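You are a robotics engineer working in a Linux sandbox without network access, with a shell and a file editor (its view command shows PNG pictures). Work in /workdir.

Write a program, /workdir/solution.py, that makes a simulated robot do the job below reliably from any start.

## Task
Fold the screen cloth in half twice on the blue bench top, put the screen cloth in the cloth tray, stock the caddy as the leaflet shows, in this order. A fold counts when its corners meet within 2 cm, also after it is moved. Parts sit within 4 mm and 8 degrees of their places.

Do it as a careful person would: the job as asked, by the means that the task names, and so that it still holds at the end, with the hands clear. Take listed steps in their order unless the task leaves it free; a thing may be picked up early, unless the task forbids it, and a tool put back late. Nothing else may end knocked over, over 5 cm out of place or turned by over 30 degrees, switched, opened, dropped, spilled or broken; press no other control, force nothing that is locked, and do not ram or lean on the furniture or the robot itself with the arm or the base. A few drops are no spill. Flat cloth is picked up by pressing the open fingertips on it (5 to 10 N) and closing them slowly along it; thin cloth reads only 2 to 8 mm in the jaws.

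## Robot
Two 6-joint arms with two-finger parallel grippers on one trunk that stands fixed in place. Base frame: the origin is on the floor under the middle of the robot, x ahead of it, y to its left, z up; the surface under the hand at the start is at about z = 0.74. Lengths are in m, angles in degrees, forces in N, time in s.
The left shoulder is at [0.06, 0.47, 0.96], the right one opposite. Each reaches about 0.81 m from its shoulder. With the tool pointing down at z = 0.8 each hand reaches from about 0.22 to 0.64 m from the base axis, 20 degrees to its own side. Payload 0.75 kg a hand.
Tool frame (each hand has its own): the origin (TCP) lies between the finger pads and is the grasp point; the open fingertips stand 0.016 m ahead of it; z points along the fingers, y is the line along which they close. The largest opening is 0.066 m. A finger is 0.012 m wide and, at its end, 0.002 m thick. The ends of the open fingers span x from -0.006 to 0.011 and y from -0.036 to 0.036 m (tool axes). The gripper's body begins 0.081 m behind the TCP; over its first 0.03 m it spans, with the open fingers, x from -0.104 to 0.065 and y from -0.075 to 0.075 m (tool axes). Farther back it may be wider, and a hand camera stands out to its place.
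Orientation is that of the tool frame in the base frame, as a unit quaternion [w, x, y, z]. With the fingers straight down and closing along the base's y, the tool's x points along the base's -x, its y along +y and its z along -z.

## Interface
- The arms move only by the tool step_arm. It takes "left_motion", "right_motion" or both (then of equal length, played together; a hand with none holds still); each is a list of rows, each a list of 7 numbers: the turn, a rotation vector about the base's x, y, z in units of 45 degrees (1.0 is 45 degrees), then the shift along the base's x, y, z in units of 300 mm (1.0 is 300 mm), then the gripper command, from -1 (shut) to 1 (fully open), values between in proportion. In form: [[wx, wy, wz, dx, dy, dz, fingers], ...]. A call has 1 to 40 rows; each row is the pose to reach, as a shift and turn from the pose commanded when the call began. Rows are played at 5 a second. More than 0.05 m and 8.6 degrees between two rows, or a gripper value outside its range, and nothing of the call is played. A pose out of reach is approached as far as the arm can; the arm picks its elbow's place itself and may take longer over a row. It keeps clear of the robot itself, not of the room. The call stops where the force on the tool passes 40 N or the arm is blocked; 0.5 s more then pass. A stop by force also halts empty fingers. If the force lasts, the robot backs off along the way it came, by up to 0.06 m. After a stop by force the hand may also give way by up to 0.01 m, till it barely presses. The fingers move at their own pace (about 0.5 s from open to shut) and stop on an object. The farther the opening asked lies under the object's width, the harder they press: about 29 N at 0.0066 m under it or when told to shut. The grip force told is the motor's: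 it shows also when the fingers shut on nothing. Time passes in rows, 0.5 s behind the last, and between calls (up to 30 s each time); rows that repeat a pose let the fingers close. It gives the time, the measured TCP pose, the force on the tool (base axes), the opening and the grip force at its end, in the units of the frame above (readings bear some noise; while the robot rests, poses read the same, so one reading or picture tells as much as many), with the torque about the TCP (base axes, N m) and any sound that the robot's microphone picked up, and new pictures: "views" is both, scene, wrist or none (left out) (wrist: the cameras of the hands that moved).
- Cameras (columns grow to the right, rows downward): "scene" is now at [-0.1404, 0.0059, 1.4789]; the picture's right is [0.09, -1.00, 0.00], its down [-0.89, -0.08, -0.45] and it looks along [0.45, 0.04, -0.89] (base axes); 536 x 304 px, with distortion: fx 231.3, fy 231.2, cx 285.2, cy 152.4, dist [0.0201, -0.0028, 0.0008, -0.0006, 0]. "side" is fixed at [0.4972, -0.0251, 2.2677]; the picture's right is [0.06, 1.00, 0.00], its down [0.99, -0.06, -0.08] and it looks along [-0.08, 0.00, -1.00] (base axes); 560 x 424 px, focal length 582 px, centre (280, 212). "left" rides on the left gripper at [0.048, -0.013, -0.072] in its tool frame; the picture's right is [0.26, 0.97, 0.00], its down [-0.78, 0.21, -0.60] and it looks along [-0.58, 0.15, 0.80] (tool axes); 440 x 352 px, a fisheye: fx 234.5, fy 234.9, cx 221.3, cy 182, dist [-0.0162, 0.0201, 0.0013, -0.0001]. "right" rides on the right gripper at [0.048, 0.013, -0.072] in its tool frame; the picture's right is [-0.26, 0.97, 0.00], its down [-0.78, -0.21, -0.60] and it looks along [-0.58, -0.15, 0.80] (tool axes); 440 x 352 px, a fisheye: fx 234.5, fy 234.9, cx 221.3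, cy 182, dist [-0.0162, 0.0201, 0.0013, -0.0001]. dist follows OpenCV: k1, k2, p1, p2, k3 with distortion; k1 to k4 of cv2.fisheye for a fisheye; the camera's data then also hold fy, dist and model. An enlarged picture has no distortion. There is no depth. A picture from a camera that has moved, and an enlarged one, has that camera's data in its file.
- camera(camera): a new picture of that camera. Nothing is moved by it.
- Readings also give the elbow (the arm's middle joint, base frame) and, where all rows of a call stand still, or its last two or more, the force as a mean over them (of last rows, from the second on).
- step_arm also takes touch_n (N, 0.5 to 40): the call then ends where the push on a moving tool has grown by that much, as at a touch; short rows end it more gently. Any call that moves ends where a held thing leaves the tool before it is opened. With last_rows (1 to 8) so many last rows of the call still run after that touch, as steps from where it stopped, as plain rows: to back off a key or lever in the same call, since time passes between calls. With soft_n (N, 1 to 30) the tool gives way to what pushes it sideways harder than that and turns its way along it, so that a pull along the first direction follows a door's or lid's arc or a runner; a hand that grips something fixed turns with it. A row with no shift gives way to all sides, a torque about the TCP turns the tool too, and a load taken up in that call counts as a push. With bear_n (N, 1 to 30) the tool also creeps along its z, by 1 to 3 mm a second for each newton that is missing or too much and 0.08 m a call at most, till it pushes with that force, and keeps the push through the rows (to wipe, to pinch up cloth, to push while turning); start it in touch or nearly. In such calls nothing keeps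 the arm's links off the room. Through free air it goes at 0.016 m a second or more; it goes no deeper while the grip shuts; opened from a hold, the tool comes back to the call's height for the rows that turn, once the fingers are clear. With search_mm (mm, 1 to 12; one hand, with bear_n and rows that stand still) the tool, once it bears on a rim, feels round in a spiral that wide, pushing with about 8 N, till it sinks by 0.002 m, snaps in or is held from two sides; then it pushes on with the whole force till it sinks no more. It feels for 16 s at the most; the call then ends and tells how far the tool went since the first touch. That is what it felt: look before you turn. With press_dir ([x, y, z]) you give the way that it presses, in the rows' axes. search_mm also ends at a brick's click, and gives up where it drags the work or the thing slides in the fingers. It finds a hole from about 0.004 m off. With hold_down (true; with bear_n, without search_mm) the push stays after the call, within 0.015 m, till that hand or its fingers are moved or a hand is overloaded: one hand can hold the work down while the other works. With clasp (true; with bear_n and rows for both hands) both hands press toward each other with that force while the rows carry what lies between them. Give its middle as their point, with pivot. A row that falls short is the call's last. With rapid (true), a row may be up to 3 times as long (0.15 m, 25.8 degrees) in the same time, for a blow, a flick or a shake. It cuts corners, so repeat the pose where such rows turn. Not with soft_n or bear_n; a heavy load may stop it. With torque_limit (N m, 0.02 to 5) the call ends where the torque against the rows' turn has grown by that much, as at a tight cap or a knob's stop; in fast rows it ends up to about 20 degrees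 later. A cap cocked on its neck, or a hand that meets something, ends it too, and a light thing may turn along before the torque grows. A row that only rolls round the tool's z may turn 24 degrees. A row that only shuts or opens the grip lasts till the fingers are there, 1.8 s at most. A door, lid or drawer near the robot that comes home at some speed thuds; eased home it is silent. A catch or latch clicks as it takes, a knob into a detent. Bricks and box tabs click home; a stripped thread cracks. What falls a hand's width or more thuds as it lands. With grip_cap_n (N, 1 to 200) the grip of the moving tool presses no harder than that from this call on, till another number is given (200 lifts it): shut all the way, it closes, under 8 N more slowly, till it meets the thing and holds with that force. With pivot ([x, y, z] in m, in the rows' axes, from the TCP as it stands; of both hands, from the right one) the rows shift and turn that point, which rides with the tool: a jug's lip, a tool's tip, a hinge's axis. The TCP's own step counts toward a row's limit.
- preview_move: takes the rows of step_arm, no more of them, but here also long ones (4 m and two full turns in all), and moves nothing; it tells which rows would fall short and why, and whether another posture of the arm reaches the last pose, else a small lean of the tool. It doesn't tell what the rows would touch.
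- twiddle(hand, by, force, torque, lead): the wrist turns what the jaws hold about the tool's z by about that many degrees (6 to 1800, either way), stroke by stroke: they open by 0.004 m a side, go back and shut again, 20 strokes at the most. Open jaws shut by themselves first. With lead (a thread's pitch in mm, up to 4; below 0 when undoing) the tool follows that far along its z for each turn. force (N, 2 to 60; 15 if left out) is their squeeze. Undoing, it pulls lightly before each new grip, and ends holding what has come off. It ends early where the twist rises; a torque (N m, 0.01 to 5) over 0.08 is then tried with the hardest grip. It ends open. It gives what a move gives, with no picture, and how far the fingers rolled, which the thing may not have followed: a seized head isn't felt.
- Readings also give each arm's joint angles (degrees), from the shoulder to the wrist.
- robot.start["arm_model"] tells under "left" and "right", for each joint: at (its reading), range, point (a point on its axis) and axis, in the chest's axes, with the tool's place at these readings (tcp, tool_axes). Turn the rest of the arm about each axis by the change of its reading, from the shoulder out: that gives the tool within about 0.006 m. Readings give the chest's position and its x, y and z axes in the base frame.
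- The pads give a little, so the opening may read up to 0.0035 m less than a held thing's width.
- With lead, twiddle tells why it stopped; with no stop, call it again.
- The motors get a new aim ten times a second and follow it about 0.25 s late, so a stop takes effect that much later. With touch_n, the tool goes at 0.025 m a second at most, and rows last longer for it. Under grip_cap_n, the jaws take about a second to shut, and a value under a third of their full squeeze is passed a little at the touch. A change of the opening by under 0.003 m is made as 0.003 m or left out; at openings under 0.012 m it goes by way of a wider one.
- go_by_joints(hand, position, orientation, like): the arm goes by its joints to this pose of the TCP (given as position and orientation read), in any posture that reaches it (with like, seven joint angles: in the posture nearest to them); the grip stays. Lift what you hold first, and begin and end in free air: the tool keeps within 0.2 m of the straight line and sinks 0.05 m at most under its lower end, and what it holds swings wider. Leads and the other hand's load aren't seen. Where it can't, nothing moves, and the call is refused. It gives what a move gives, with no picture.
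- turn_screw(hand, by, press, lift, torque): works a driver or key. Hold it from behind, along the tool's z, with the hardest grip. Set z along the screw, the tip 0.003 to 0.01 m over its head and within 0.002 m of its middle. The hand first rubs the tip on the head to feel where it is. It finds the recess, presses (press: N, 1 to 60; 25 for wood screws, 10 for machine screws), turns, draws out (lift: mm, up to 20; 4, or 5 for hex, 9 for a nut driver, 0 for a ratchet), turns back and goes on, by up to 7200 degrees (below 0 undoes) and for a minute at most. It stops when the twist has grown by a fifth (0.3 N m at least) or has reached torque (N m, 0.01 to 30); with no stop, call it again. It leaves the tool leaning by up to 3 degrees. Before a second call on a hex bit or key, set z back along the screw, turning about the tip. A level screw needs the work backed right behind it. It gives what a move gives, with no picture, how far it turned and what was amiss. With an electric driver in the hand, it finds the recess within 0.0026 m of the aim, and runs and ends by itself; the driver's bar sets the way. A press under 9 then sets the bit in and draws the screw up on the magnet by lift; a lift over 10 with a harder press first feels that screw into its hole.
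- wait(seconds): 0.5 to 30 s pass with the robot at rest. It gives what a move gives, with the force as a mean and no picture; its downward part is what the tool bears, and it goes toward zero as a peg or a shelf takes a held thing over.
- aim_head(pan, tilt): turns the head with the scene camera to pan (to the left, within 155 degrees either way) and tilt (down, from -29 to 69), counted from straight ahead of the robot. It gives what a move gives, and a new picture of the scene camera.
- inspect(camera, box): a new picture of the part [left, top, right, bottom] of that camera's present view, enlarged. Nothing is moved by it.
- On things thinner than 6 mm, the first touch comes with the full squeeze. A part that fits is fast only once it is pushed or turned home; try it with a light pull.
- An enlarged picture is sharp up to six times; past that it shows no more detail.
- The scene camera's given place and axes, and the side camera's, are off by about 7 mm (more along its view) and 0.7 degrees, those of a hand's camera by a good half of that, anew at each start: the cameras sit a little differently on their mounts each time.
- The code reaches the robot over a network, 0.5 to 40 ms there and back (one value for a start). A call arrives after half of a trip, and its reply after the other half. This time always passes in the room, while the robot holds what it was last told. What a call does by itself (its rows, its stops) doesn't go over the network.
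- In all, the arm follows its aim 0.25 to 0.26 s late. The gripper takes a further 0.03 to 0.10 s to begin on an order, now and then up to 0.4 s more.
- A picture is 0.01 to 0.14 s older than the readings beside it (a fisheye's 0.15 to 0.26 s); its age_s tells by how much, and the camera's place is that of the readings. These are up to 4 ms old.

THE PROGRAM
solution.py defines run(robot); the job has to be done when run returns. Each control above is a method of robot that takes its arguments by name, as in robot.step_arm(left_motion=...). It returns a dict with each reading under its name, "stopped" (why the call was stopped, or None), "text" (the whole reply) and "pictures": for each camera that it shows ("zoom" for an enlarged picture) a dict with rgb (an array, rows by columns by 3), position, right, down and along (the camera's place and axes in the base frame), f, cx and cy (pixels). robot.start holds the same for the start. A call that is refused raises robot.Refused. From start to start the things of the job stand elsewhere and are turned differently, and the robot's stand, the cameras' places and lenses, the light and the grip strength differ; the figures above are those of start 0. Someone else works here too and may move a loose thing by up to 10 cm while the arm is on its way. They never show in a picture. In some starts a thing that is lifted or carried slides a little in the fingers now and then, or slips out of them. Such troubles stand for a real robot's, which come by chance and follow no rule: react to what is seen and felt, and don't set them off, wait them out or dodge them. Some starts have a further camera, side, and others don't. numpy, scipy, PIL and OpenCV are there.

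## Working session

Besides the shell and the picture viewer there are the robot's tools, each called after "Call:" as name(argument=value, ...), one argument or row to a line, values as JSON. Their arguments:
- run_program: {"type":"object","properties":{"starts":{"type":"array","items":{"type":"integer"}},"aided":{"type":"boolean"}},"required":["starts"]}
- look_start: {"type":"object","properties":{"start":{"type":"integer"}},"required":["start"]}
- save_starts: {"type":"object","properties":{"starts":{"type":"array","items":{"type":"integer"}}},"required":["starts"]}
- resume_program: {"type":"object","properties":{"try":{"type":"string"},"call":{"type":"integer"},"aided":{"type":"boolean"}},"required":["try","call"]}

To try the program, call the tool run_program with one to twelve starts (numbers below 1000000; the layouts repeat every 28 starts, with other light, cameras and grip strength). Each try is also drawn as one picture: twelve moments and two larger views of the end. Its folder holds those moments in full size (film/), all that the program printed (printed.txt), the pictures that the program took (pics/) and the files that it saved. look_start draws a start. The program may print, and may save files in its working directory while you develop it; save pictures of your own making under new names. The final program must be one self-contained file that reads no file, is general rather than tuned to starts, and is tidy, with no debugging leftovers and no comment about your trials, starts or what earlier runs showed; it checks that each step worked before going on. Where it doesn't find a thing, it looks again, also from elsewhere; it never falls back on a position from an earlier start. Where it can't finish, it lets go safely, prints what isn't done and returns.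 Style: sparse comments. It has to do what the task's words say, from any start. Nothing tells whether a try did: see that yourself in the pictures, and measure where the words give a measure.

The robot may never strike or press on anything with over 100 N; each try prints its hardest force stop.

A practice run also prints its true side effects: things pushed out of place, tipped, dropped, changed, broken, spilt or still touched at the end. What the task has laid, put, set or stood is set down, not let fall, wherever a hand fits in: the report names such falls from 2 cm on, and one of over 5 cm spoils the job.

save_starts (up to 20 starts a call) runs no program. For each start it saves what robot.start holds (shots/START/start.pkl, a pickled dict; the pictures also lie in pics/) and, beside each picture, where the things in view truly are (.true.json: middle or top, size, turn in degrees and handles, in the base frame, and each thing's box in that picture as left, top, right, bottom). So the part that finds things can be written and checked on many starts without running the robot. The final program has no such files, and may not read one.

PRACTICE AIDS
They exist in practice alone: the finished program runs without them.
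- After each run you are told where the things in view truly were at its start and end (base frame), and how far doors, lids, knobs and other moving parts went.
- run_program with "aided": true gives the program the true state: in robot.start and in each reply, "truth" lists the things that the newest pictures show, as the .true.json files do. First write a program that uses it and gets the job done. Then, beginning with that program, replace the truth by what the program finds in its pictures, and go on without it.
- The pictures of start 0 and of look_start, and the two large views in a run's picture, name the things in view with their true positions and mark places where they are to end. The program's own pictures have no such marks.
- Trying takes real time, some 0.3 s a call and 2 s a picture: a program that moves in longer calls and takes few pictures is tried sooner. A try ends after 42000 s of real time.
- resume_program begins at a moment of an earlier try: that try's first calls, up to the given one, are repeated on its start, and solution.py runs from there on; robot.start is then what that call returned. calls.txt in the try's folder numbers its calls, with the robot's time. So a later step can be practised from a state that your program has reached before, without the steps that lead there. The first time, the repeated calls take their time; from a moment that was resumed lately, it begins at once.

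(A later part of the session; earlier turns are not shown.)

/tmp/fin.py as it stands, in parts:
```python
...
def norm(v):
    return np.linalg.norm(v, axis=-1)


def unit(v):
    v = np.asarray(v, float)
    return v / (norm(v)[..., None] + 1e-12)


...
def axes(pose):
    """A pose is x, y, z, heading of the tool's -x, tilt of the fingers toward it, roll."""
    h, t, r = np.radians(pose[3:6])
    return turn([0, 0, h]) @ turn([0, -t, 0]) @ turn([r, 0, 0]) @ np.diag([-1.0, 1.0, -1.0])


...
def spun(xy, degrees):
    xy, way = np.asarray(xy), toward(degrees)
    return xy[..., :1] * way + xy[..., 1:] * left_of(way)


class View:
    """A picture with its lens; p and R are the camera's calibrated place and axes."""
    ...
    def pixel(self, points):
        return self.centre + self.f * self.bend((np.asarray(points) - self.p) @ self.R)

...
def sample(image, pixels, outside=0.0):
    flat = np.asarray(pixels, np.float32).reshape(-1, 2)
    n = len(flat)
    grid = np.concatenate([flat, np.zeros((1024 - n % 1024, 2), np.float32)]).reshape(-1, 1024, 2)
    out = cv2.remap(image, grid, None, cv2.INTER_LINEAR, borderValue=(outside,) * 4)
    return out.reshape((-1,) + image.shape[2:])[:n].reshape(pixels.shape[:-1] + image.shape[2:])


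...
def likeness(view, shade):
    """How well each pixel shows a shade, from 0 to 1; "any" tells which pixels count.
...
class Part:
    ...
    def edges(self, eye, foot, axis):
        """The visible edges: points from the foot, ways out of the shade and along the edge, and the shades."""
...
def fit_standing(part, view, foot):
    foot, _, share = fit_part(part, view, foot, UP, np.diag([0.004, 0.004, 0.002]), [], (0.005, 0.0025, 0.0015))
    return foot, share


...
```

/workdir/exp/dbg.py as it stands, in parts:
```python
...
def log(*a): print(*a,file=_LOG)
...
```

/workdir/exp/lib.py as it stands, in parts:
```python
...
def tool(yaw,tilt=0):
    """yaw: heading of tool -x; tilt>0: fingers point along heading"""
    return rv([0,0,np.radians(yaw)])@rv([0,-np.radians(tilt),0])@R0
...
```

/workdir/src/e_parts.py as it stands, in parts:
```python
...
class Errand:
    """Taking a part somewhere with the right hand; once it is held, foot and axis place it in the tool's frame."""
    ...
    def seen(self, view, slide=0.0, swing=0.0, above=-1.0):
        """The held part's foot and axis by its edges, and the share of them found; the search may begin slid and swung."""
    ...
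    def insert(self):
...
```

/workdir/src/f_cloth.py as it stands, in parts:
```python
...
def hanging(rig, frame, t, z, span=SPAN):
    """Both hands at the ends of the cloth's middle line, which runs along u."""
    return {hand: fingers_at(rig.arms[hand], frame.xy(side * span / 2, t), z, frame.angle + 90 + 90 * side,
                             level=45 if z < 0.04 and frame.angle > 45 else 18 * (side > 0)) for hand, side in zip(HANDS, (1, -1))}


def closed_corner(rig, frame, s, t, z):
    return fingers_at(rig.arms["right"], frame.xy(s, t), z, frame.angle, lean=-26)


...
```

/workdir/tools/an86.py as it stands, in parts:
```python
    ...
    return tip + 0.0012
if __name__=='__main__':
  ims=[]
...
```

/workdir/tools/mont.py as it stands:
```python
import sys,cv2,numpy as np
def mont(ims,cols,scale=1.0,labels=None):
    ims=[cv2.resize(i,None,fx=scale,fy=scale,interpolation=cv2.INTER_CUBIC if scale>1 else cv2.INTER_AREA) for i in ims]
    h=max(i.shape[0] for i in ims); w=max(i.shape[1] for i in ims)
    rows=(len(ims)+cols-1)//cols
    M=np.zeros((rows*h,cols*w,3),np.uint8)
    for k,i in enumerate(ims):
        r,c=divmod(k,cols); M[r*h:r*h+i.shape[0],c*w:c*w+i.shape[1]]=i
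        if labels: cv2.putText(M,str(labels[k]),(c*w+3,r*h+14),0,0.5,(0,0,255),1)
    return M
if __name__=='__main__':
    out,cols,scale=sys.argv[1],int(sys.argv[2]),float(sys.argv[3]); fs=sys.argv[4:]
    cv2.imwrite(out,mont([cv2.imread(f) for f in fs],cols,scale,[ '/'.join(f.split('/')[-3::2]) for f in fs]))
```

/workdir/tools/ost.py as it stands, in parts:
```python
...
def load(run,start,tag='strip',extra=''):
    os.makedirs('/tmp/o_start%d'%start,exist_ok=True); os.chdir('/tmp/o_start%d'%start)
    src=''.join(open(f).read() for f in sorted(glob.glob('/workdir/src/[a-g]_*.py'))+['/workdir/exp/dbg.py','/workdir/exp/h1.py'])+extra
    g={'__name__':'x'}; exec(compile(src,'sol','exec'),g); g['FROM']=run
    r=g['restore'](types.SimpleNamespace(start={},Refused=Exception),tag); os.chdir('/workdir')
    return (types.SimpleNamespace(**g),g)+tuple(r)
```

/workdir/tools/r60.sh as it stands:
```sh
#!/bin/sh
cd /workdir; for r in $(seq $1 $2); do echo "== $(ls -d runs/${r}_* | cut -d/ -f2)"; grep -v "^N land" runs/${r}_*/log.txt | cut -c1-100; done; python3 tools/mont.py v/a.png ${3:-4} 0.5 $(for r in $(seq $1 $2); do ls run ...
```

```bash
cd /workdir && tools/r60.sh 186 189
```

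```text
== 186_start396
a (-1 7 1) (-3 0 7) (146 61) (-125 63 0) rear -128.2 gap 12.5 z 4.2 R (-130 -65)
b (-3 8 2) (-1 0 8) (143 63) (-126 62 3) rear -127.3 gap 6.1 z 7.1 R (-130 -65)
c (-4 10 1) (-2 1 7) (135 71) (-120 63 28) rear -122.2 gap 4.9 z 31.2 R (-124 -61)
d (-4 10 1) (-1 1 7) (95 81) (-151 63 59) rear -153.5 gap 4.9 z 62.4 R (-159 -60)
== 187_start390
a (2 8 1) (-3 1 12) (148 56) (-123 65 0) rear -126.2 gap 12.3 z 4.7 R (-130 -66)
b (1 8 1) (-2 4 15) (145 59) (-127 60 0) rear -127.8 gap 7.4 z 7.3 R (-130 -66)
c (0 8 1) (-1 4 15) (145 59) (-121 65 24) rear -122.5 gap 7.2 z 30.9 R (-124 -61)
d (0 8 1) (-1 3 15) (83 70) (-172 65 55) rear -172.9 gap 7.2 z 61.6 R (-178 -60)
== 188_start391
a (2 4 1) (-3 2 12) (147 60) (-121 62 0) rear -122.5 gap 11.2 z 4.4 R (-130 -66)
b (2 4 1) (-2 3 14) (147 60) (-122 60 2) rear -122.9 gap 6.8 z 8.2 R (-131 -66)
c (2 3 1) (-1 3 14) (146 61) (-118 65 26) rear -118.6 gap 6.8 z 32.0 R (-124 -64)
d (3 3 1) (-2 3 14) (123 61) (-130 63 56) rear -130.4 gap 6.8 z 62.4 R (-142 -63)
== 189_start384
a (-3 11 0) (-1 1 5) (147 62) (-125 63 0) rear -125.4 gap 13.1 z 4.3 R (-131 -66)
b (-3 11 -1) (-1 3 7) (146 62) (-124 62 1) rear -123.5 gap 4.2 z 7.5 R (-131 -67)
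c (-3 11 0) (-0 3 6) (144 63) (-118 67 26) rear -117.1 gap 4.2 z 31.7 R (-125 -63)
d (-3 12 0) (-0 3 7) (126 65) (-127 67 56) rear -126.4 gap 4.2 z 62.2 R (-137 -62)
```

View /workdir/v/a.png

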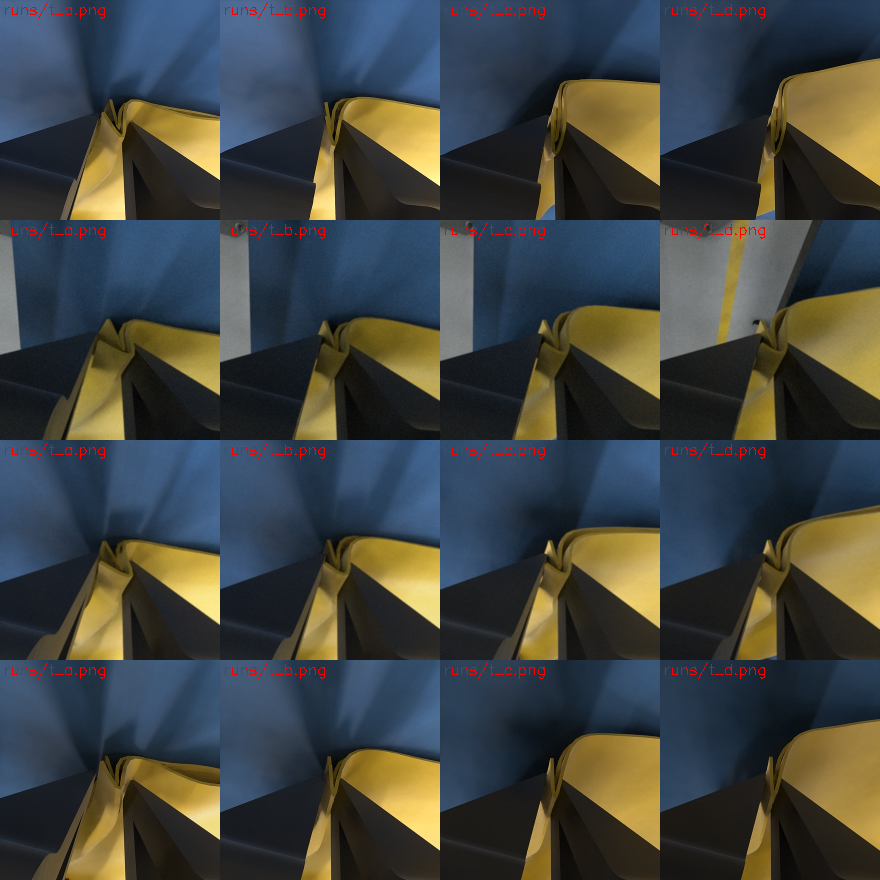

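```bash
cd /workdir && ls runs | tail -5
```

```text
185_start400
186_start396
187_start390
188_start391
189_start384
```

```bash
cd /workdir && grep -h '^N hang' runs/185_*/log.txt | cut -c1-100
```

```text
N hang #56 (138 -12 41) (142 -11 40) (-153 15 49) (-152 7 40)
N hang #53 (143 -0 38) (148 7 38) (-149 15 45) (-150 7 36)
N hang #50 (141 -14 41) (146 -10 40) (-150 15 47) (-149 2 39)
N hang #72 (143 -8 43) (144 -7 42) (-148 14 45) (-149 -1 35)
N hang #58 (139 -13 40) (144 -9 40) (-151 13 46) (-150 2 37)
N hang #51 (145 -17 46) (149 -15 45) (-147 9 42) (-145 -8 35)
N hang #50 (144 2 42) (151 3 41) (-146 16 44) (-147 3 38)
N hang #65 (141 -8 39) (145 -2 38) (-153 17 52) (-151 3 45)
N hang #66 (148 1 42) (152 17 42) (-144 15 52) (-145 8 45)
N hang #66 (141 -6 39) (146 2 37) (-150 17 53) (-150 10 45)
N hang #49 (142 4 38) (148 22 40) (-150 16 52) (-150 4 44)
N hang #67 (141 -10 41) (146 -9 40) (-151 11 50) (-151 -5 45)
```

```bash
cd /workdir && cat tools/ost.py; cat > /tmp/q.py <<'E'
import sys,glob,re,pickle
sys.path.insert(0,'/workdir/tools')
exec(open('/workdir/tools/ost.py').read())
E
echo
```

```text
"""offline: load(run,start,tag) -> namespace g, rig, bench, more"""
import glob,os,types,sys
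def load(run,start,tag='strip',extra=''):
    os.makedirs('/tmp/o_start%d'%start,exist_ok=True); os.chdir('/tmp/o_start%d'%start)
    src=''.join(open(f).read() for f in sorted(glob.glob('/workdir/src/[a-g]_*.py'))+['/workdir/exp/dbg.py','/workdir/exp/h1.py'])+extra
    g={'__name__':'x'}; exec(compile(src,'sol','exec'),g); g['FROM']=run
    r=g['restore'](types.SimpleNamespace(start={},Refused=Exception),tag); os.chdir('/workdir')
    return (types.SimpleNamespace(**g),g)+tuple(r)
```

```bash
cd /workdir && cat > /tmp/q.py <<'E'
import sys,glob,re,numpy as np
sys.path.insert(0,'/workdir/tools')
from ost import load
rows=[]
for d in sorted(glob.glob('/workdir/runs/173_*')+glob.glob('/workdir/runs/18[45]_*')):
    r,s=d.split('/')[-1].split('_start'); s=int(s)
    m,g,rig,b,frame,corner=load(r,s)
    L=open(d+'/log.txt').read().split('\n'); G=lambda p:[l for l in L if l.startswith(p)]
    num=lambda l:[float(x) for x in re.findall(r'-?\d+\.?\d*',re.sub(r'#\d+|c3|c2|^. f\d','',l))]
    f=num(G('C f1')[0]); h=num(G('N hang')[0]); p=num(G('N pinch')[-1])
    out=[]
    for hand,P in (('left',m.hanging(rig,frame,-0.06,0.03)['left']),('right',m.closed_corner(rig,frame,-0.13,-0.06,0.03))):
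        z=m.axes(P)[:,2]; out+=list(np.degrees(np.arcsin(m.spun(z[:2],-frame.angle))))
    rows.append([s,f[0],f[1],f[3],f[4],*out,frame.angle,h[5]-h[2],h[8]-h[11],h[1],h[4],h[7],h[10],p[3],p[5]])
R=np.array(rows); np.set_printoptions(linewidth=200,suppress=True,precision=0)
print('start c0u c0v c1u c1v | Lu Lv Ru Rv ang | dzL dzR v3 v0 v1 v2 pinL pinR')
for r in R[np.argsort(R[:,2])]: print(' '.join('%4.0f'%x for x in r))
R=R[R[:,0]!=369]; np.set_printoptions(precision=2); print(np.corrcoef(R[:,1:].T)[:4])
E
python3 /tmp/q.py 2>&1 | tail -45
```

```text
start c0u c0v c1u c1v | Lu Lv Ru Rv ang | dzL dzR v3 v0 v1 v2 pinL pinR
 372    4    3    3    3   22   -4    0   26    0   -1    7   -9   -3   14    6   -1   -4
 391    3    3    2    3   24   -5    0   26   -2   -1    8  -14  -10   15    2    0   -2
 386    6    4    4    3   27   -7   -0   26   -3    0    6   -6   -3   22    3    2    0
 367    4    4    3    3   26   -7   -0   26   -3   -1    6  -13  -12   10   -6   -1   -0
 376    4    5    3    6   18    0   -0   26    2   -1    8   -6   -4   12    2    1   -1
 378    4    5    4    6   22   -4   -0   26    6    0    7   -8   -7   14    5    0   -2
 373    3    5    2    7   21   -3    0   26    0   -1    7   -9   -8   15    5   -0   -1
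 371    4    5    3    4   26   -7    0   26    0   -1    8   -4   -2   10    2   -1   -1
 381    5    5    5    5   22   -4    0   26    0   -1    6  -11   -8   13    4   -1    0
 396    3    5    1    3   18    0    0   26    8   -1    7   -8   -2   17    3    1   -3
 394    3    5    2    2   26   -6   -0   26   -3   -1    7  -17  -15    9   -8   -1   -1
 393    4    5    3    3   24   -4   -0   26   -3    0    9  -13   -9   13    2   -1    1
 379    5    5    4    8   22   -4    0   26   -2   -1    6    7    9   13    8   -2   -1
 384    4    6    2    3   23   -4   -0   26   -3   -1    8  -12   -6   19    8   -0    0
 388    2    6    1    3   22   -4    0   26    0   -1    9  -12  -11   15    7   -1   -1
 365    3    6    3    5   24   -4   -0   26   -3   -1    7   -7   -6   16    5   -1   -0
 380    4    7    4    8   22   -4    0   26    0   -1    7   -8   -4   14    4    0   -2
 392    3    7    3    6   23   -4   -0   26   -3   -1   10   -8   -7   14   -1   -2   -2
 395    4    7    4    5   26   -7   -0   26   -3   -1    6    2    3   16    3   -0   -1
 375    2    7    1    2   13    0   -0   26    3   -2    8  -10   -2   14    8   -0   -2
 374    4    7    1    5   25   -6   -0   26    6   -1    8   -7   -3   11    3   -2    0
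 366    2    8    1    4   27   -7   -0   26   -5   -1    7   -8    3   13    4   -2   -2
 370    4    8    3    5   25   -6    0   26    6   -1    8   -8   -6   16    8    0    2
 368    3    8    1    3   19   -1    0   26    8   -1    6   -7   -4   24   13   -0   -2
 390    3    8    2    2   27   -7   -0   26    2    0    9   -0    7   15    7   -2   -1
 383    4    8    3    6   18    0    0   26    3    0    8    4    6   13    8   -1    0
 399    4    8    1    5   27   -7   -0   26   -3    2    8    4   22   16    4   -0   -2
 377    2    9    1    2   20   -2   -0   26   -4   -2    5  -10   -8    3  -18   -0   -4
 398    4    9    3    6   26   -7    0   26    6   -2    8   -6    2   17   10    0    3
 400    4    9    3    9   23   -4   -0   26   -3   -1    5  -10   -9   11   -5   -1   -1
 387    4    9    1    2   18   -0    0   26    0   -2    8   -1    0   18    8   -0    0
 385    2   10    1    3   18    0   -0   26    2   -3    9  -14    2    8   -1   -2    0
 364    2   10    1    5   23   -4   -0   26   -3   -2    9   -8   12   15    7   -1   -2
 382    2   10    2    2   23   -4   -0   26   -3   -2    8  -11   -8    8  -10   -0   -2
 397    3   11    1    3   30  -10    0   26    0    0    7    1   17   15    8   -2    0
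 369    2   12   20   -7   30  -10    0   26    0    0    7   -5   15   14    6   -1   -1
[[ 1.   -0.44  0.72  0.38  0.24 -0.23  0.04 -0.23  0.07  0.44 -0.32  0.35  0.03  0.33  0.24  0.31  0.4 ]
 [-0.44  1.   -0.46 -0.01 -0.01  0.02 -0.01  0.01  0.04 -0.26  0.16  0.24  0.48 -0.12 -0.02 -0.28  0.17]
 [ 0.72 -0.46  1.    0.51  0.19 -0.17 -0.03 -0.17 -0.09  0.19 -0.29  0.11 -0.24  0.04  0.02  0.19  0.26]
 [ 0.38 -0.01  0.51  1.    0.02  0.01  0.13 -0.14  0.06  0.16 -0.18  0.3   0.11  0.02  0.17  0.11  0.19]]
```

```bash
cd /workdir && cat > /tmp/q.py <<'E'
import sys,glob,re,numpy as np
rows=[]
for d in sorted(glob.glob('/workdir/runs/173_*')+glob.glob('/workdir/runs/18[45]_*')):
    r,s=d.split('/')[-1].split('_start'); s=int(s)
    if s in(369,391): continue
    L=open(d+'/log.txt').read().split('\n'); G=lambda p:[l for l in L if l.startswith(p)]
    num=lambda l:[float(x) for x in re.findall(r'-?\d+\.?\d*',re.sub(r'#\d+|c3|c2|^. f\d','',l))]
    n=num(G('N near')[-1]); t=num(G('C take')[-1]); f=num(G('C far')[-1]); f2=num(G('C f2')[-1]); se=num(G('C seen')[0]); f1=num(G('C f1')[0])
    far=np.array(f[-2:]); aside=far[1]-n[1]-3; end=far[0]-(50.5 if r=='185' else 53.5)+0.4*aside
    c3=np.array(se[11:13]); c1=c3+se[3:5]; c2=c3+se[6:8]; g1=np.array(f2[11:13])+f2[3:5]
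    rows.append([s,aside,t[-2],t[1]-f1[1],f1[3],f1[4],len(G('N cling')),c1[0]-end,c2[0]-end,g1[0]-end,c1[1]-far[1],c2[1]-far[1],c3[0]-f[6],c3[1]-f[7],se[5],se[8]])
R=np.array(rows)
print('strt asid  gap drag  c1u  c1v clng |c1-e c2-e f2c1 |c1v  c2v | dc3u dc3v z1 z2')
for r in R[np.argsort(R[:,7])]: print(' '.join('%4.0f'%x for x in r))
np.set_printoptions(precision=2,linewidth=200,suppress=True); K=R[R[:,0]!=399]; print(np.corrcoef(K[:,1:].T)[[6,7,9,10]]); print(K.mean(0)[1:],K.std(0)[1:],sep='\n')
E
python3 /tmp/q.py 2>&1 | tail -45
```

```text
strt asid  gap drag  c1u  c1v clng |c1-e c2-e f2c1 |c1v  c2v | dc3u dc3v z1 z2
 383    6    5    0    3    6    1   47   44   43    8    4   -4    8   12   14
 385   20    4   11    1    3    1   51   39   43    2    6   -1   -2   11   11
 390   12    4    4    2    2    1   52   50   46    2    0    0    3   11   14
 394   -2    9    1    2    2    1   52   50   52   -2   -6    0    0    6   13
 393   -0    3    1    3    3    1   53   49   45   -7  -11    0    0   12   15
 384   14    4    6    2    3    1   53   46   45    0   -1    1    0   12   15
 388   -0    7    0    1    3    1   53   51   50    1   -2    0    0   10   14
 378    3    4    2    4    6    1   53   48   47    2   -6   -1    1   12   15
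 371   -2    4    1    3    4    1   53   47   43   -4   -4    0    0   11   15
 379   -6    5   -1    4    8    1   54   50   48   -3   -5    0    0   12   13
 387    9    9    3    1    2    1   54   47   52   -4   -8    0    2    8   14
 374  -10    4    0    1    5    1   54   51   46    2   -2    0    0   14   15
 376   -0    8   -1    3    6    1   55   45   53    1   -4    0    1   10   14
 380   -7    5   -1    4    8    1   55   50   48   -1   -7    0    0   13   15
 377   21    4   17    1    2    1   56   43   49    3    3    2    2   12   11
 400    8    4    1    3    9    1   57   55   52   -1  -11    1    0   13   13
 367    2    5    7    3    3    1   57   48   48   -2   -4   -1    1   11   15
 395   -1    3    1    4    5    1   57   50   57   -4   -8    0    0    3   14
 396   25    4   19    1    3    1   58   52   52   -1   -1    0    1   10   13
 397    1    7    0    1    3    1   58   53   54   -0   -2    0    0   11   15
 386   -5    6    0    4    3    1   58   52   52   -6  -10    0    0   11   15
 370  -18    4   -1    3    5    1   58   57   49    1   -5    0    0   14   16
 364  -13    5   -1    1    5    1   58   54   53   -2   -6   -1    0   12   15
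 398    4    7    0    3    6    1   58   51   57   -3   -7    0    2   10   16
 381   -8    4   -1    5    5    1   59   55   52   -4   -4    0    0   12   14
 365   12    5   11    3    5    1   59   47   53   -1   -6    0    1   10   16
 375    8    4    2    1    2    1   59   49   57    4    1    0    1   17   20
 372   -3    4   -1    3    3    1   59   54   54   -2   -3   -2    4   11   14
 382   11    6    4    2    2    3   60   55   52   -1   -4    5    1   12   15
 392    9    5    5    3    6    3   60   59   57   -2  -18   -1    4   12   21
 368    5    6    0    1    3    1   60   53   56   -1   -2    0    0   10   15
 366    4    5   15    1    4    3   63   51   59   -9  -11    1    0    8   14
 373    2    5    9    2    7    1   67   55   62   -3   -4    0    0    9   13
 399   -6    5    0    1    5    3   71   71   69   -7  -14   -2    1    6   10
[[-0.06 -0.06  0.24 -0.07  0.11  0.4   1.    0.63  0.84 -0.47 -0.39  0.33 -0.23 -0.07  0.27]
 [-0.43 -0.06 -0.29  0.14  0.24  0.37  0.63  1.    0.54 -0.36 -0.58  0.16 -0.04  0.09  0.43]
 [ 0.26 -0.03 -0.03 -0.23 -0.02 -0.28 -0.47 -0.36 -0.38  1.    0.7  -0.24  0.41  0.44 -0.02]
 [ 0.32 -0.05  0.18 -0.37 -0.35 -0.44 -0.39 -0.58 -0.42  0.7   1.   -0.12  0.1   0.2  -0.44]]
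[ 3.08  5.04  3.42  2.39  4.3   1.18 56.34 50.28 51.07 -1.12 -4.42 -0.03  0.91 10.97 14.61]
[9.43 1.47 5.46 1.18 1.93 0.57 3.8  4.16 4.79 3.21 4.72 1.31 1.75 2.39 1.91]
```

```bash
cd /workdir && cat > /tmp/q.py <<'E'
import glob,re,numpy as np,collections
D=collections.defaultdict(list)
for d in sorted(glob.glob('/workdir/runs/150_*')+glob.glob('/workdir/runs/185_*')):
    name=None; cur={}
    for l in open(d+'/log.txt'):
        n=[float(x) for x in re.findall(r'-?\d+\.?\d*',re.sub(r'#\d+','',l))]
        if l.startswith('N ---'): name=re.search(r'#\d+ ([a-z ]+)',l).group(1); cur={}
        if l.startswith('P held'): cur['h']=n[:3]; cur['sh']=n[5:14]
        if l.startswith('P over'): cur['e']=n[5]-n[2]; cur['xy']=np.hypot(n[3],n[4]); cur['t']=n[6]
        if l.startswith('P in'): cur['in']=n[2]
        if l.startswith('P seat'): D[name].append([int(d[-3:]),*cur['h'],cur['sh'][0],max(cur['sh']),cur['e'],cur['xy'],cur['t'],cur['in'],n[2],n[5]])
np.set_printoptions(precision=1,suppress=True,linewidth=200)
print('held xyz, null share, best share, z err, xy, tilt, in, seat, Fz')
for k,v in D.items():
    v=np.array(v); print(k,len(v)); print(' min',v.min(0)[1:]); print(' med',np.median(v,0)[1:]); print(' max',v.max(0)[1:])
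print(np.array(D['air blower ']))
E
python3 /tmp/q.py
```

```text
held xyz, null share, best share, z err, xy, tilt, in, seat, Fz
screen spray  23
 min [-2.9 -2.4 -1.7 31.  36.  -3.4  0.1  0.  -2.4 -1.2  3.9]
 med [-1.2 -0.1 -0.5 44.  45.  -1.8  1.   1.  -0.8  0.   6.8]
 max [ 1.7  1.2  3.2 53.  53.  -0.3  2.   2.   0.5  1.6 10.8]
solvent bottle  23
 min [-2.1 -1.7 -0.6 42.  47.  -3.5  0.1  0.  -3.3 -1.4  3. ]
 med [-0.3 -0.2  0.9 55.  59.  -0.9  1.   1.  -1.  -0.4  4.6]
 max [ 2.4  0.8  4.1 63.  65.   0.6  2.4  2.   0.3  2.   7.8]
air blower  23
 min [ -4.4  -3.1  -0.4  20.   29.  -11.9   0.5   0.   -2.8  -1.    2.7]
 med [-0.9  1.2  2.1 31.  41.  -0.2  2.3  1.  -0.1  0.6  5.1]
 max [ 1.   2.1  8.3 38.  48.   6.6  5.7  5.   2.5  9.9 18.1]
finger cot tube  23
 min [-2.6 -1.8 -2.9 31.  31.  -2.3  0.2  0.  -1.8 -1.5  2.9]
 med [-0.2 -0.3 -0.9 47.  49.  -1.1  1.   1.  -0.4  0.1  4.9]
 max [ 1.3  2.1  1.2 58.  58.   0.   2.4  2.   2.3  2.1 10.2]
sticker tub  23
 min [-2.7 -0.6 -1.8 49.  49.  -5.2  0.2  0.  -1.6 -0.6  2.8]
 med [-0.7  0.1 -0.9 58.  58.  -2.9  1.5  0.  -0.3  1.   8.3]
 max [ 1.   0.9  2.4 66.  68.  -0.9  2.9  2.   0.7  3.  10.7]
inspection torch  23
 min [-4.3 -1.7 -3.6 43.  46.  -3.3  0.8  0.  -2.6 -1.2  3.1]
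 med [-0.4  0.1 -1.1 55.  56.  -2.   1.4  1.  -0.9  0.2  6.3]
 max [ 1.6  2.5  1.9 62.  63.   0.7  3.1  2.   0.5  2.1 11.6]
lens brush  23
 min [-0.9 -2.6 -3.1 21.  27.  -3.3  0.1  0.  -1.3 -0.6  3.8]
 med [ 0.3 -0.1 -1.1 45.  46.  -1.8  1.1  1.  -0.5  0.3  6.7]
 max [ 2.8  1.6  0.8 58.  58.  -0.5  4.   4.   1.4  2.9 11.8]
swab tube  23
 min [-3.6 -3.5 -1.9 35.  37.  -4.8  0.5  0.  -4.3 -0.8  5.3]
 med [-0.5 -0.2 -0.3 44.  46.  -2.8  1.4  1.  -0.6  1.   8.3]
 max [ 1.9  2.5  1.1 54.  56.  -0.8  3.3  2.   1.1  4.3 11.2]
[[348.   -1.1   1.5   3.   36.   42.    0.1   1.    1.    0.1   0.1   4.3]
 [349.   -1.3   0.9   4.6  26.   37.    1.1   4.2   1.   -0.6  -0.5   3.8]
 [350.   -0.2   1.7   1.   32.   38.   -1.5   2.3   1.   -0.9  -0.2   7. ]
 [351.   -1.6   1.7   2.   34.   41.   -1.6   1.    0.    0.3   0.3   4.2]
 [352.   -3.7  -2.5   5.4  26.   39.    0.1   2.8   1.    2.5   1.5   4.7]
 [353.    0.4   1.3   3.2  31.   42.    0.3   4.1   4.   -0.4   0.7   5.3]
 [354.   -2.7   1.5   4.1  26.   41.    0.5   2.2   1.    0.5   0.7   5.1]
 [355.   -3.3   1.3   0.4  31.   32.   -3.3   0.9   0.   -0.9   1.4  11.1]
 [356.   -0.8   0.3   5.3  32.   43.   -0.2   4.5   3.   -0.3  -0.5   3.8]
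 [357.   -0.1   2.    4.3  20.   43.    0.8   5.7   5.   -1.9   0.4   2.7]
 [358.   -1.9   1.2   1.8  31.   39.    0.1   2.2   1.   -0.5   1.2   2.7]
 [359.   -0.1   0.5   0.6  31.   35.   -2.6   1.7   0.    1.2   1.    8.2]
 [388.    1.   -3.1   4.9  29.   42.    1.7   4.2   4.    0.3   0.2   5.1]
 [390.   -2.    2.1   1.6  27.   29.   -0.9   3.1   0.   -1.7  -1.    5.9]
 [392.   -0.9   1.8   2.2  36.   42.   -1.8   1.3   0.   -0.6   0.6   5.5]
 [393.   -0.7   1.5   2.1  34.   43.   -0.4   2.4   0.    1.2   0.2   4.4]
 [394.    0.1  -3.    5.3  28.   42.    0.9   4.1   5.    0.    0.9   4.7]
 [395.   -2.    1.    1.5  28.   38.  -11.9   1.9   0.   -0.2   9.9  18.1]
 [396.   -0.2   0.4   0.8  33.   39.   -2.9   1.    0.   -0.1   0.6   9.9]
 [397.   -1.1  -1.2  -0.4  28.   30.   -4.4   2.7   0.   -0.1   2.4   7.5]
 [398.   -0.9   1.2   2.1  38.   43.    0.5   3.2   1.    0.1   0.6   3.9]
 [399.   -0.8   1.2   1.5  35.   42.   -1.3   1.5   0.    0.5  -0.1   5.7]
 [400.   -4.4  -2.1   8.3  28.   48.    6.6   0.5   2.   -2.8   9.5  10.6]]
```

```bash
cd /workdir && cat > tools/blow.py <<'E'
import sys,glob,re,pickle,numpy as np,cv2,types
src=''.join(open(f).read() for f in sorted(glob.glob('/workdir/src/[a-g]_*.py'))); g={'note':lambda *a:None}; exec(src,g); m=types.SimpleNamespace(**g)
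def V(f):
    d=pickle.load(open(f,'rb')); v=m.View.__new__(m.View); v.__dict__.update(d['view']); v.rgb=v.rgb.astype(np.float32); return v,d['truth']
def cases(name,runs=('150','185')):
    part=[p for p in m.PARTS if p.name==name][0]
    for d in sorted(sum((glob.glob('/workdir/runs/%s_*'%r) for r in runs),[])):
        cur=None; got=None
        for l in open(d+'/log.txt'):
            if l.startswith('N ---'): cur=name in l
            if cur and l.startswith(('P down','P held','P over')):
                n=int(re.search(r'#(\d+)',l).group(1)); x=[float(x) for x in re.findall(r'-?\d+\.?\d*',re.sub(r'#\d+','',l))]
                if 'down' in l: got=dict(down=n,dx=x,over=[])
                elif 'held' in l: got['held']=n; got['hx']=x
                else: got['over'].append((n,x))
        if got and got['over']: yield d,part,got
def draw(v,part,foot,axis,img,col):
    p,R=v.tool; f,a=p+R@foot,R@axis; e=part.edges(v.p,f,a)
    for x,y in v.pixel(f+e[0]): cv2.circle(img,(int(x*2+.5),int(y*2+.5)),2,col,-1)
def errand(d,part,got):
    v,T=V(d+'/k_%03dr.pkl'%got['down']); p,R=v.tool
    e=m.Errand.__new__(m.Errand); e.part=part
    start=p+R[:,0]*m.PAD_X-m.UP*part.hold+np.array(got['dx'][:3])/1000
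    foot,share=m.fit_standing(part,v,start)
    if m.norm(np.array(got['dx'][:3]))>2: p=p+np.array(got['dx'][:3])/1000
    e.foot,e.axis=(foot-p)@R*[1,0,1],m.unit(R[2]*[1,0,1]); return e,v,foot
if __name__=='__main__':
    ims=[]
    for d,part,got in cases('air blower'):
        if int(d[-3:]) not in(400,395,357,394): continue
        e,v0,f0=errand(d,part,got); v,T=V(d+'/k_%03dr.pkl'%got['held'])
        big=lambda v:cv2.resize(v.rgb[...,::-1].astype(np.uint8),None,fx=2,fy=2)
        i0=big(v0); draw(v0,part,(f0-v0.tool[0])@v0.tool[1],v0.tool[1][2],i0,(0,255,0))
        img=big(v); img[m.sample(m.likeness(v,'any'),np.stack(np.meshgrid(np.arange(880)/2,np.arange(704)/2),-1))<0.5]//=2
        draw(v,part,e.foot,e.axis,img,(0,255,0))
        fits=[e.seen(v,s,w) for s in(0,.005,.01) for w in(0,-6,6)]; b=max(fits,key=lambda f:f[2]+.1*(f is fits[0])); draw(v,part,b[0],b[1],img,(255,255,0))
        ims.append(np.vstack([i0[100:600,270:630],img[100:600,270:630]]))
    cv2.imwrite('/workdir/v/a.png',np.hstack(ims))
E
python3 tools/blow.py
```

```text
(no output)
```

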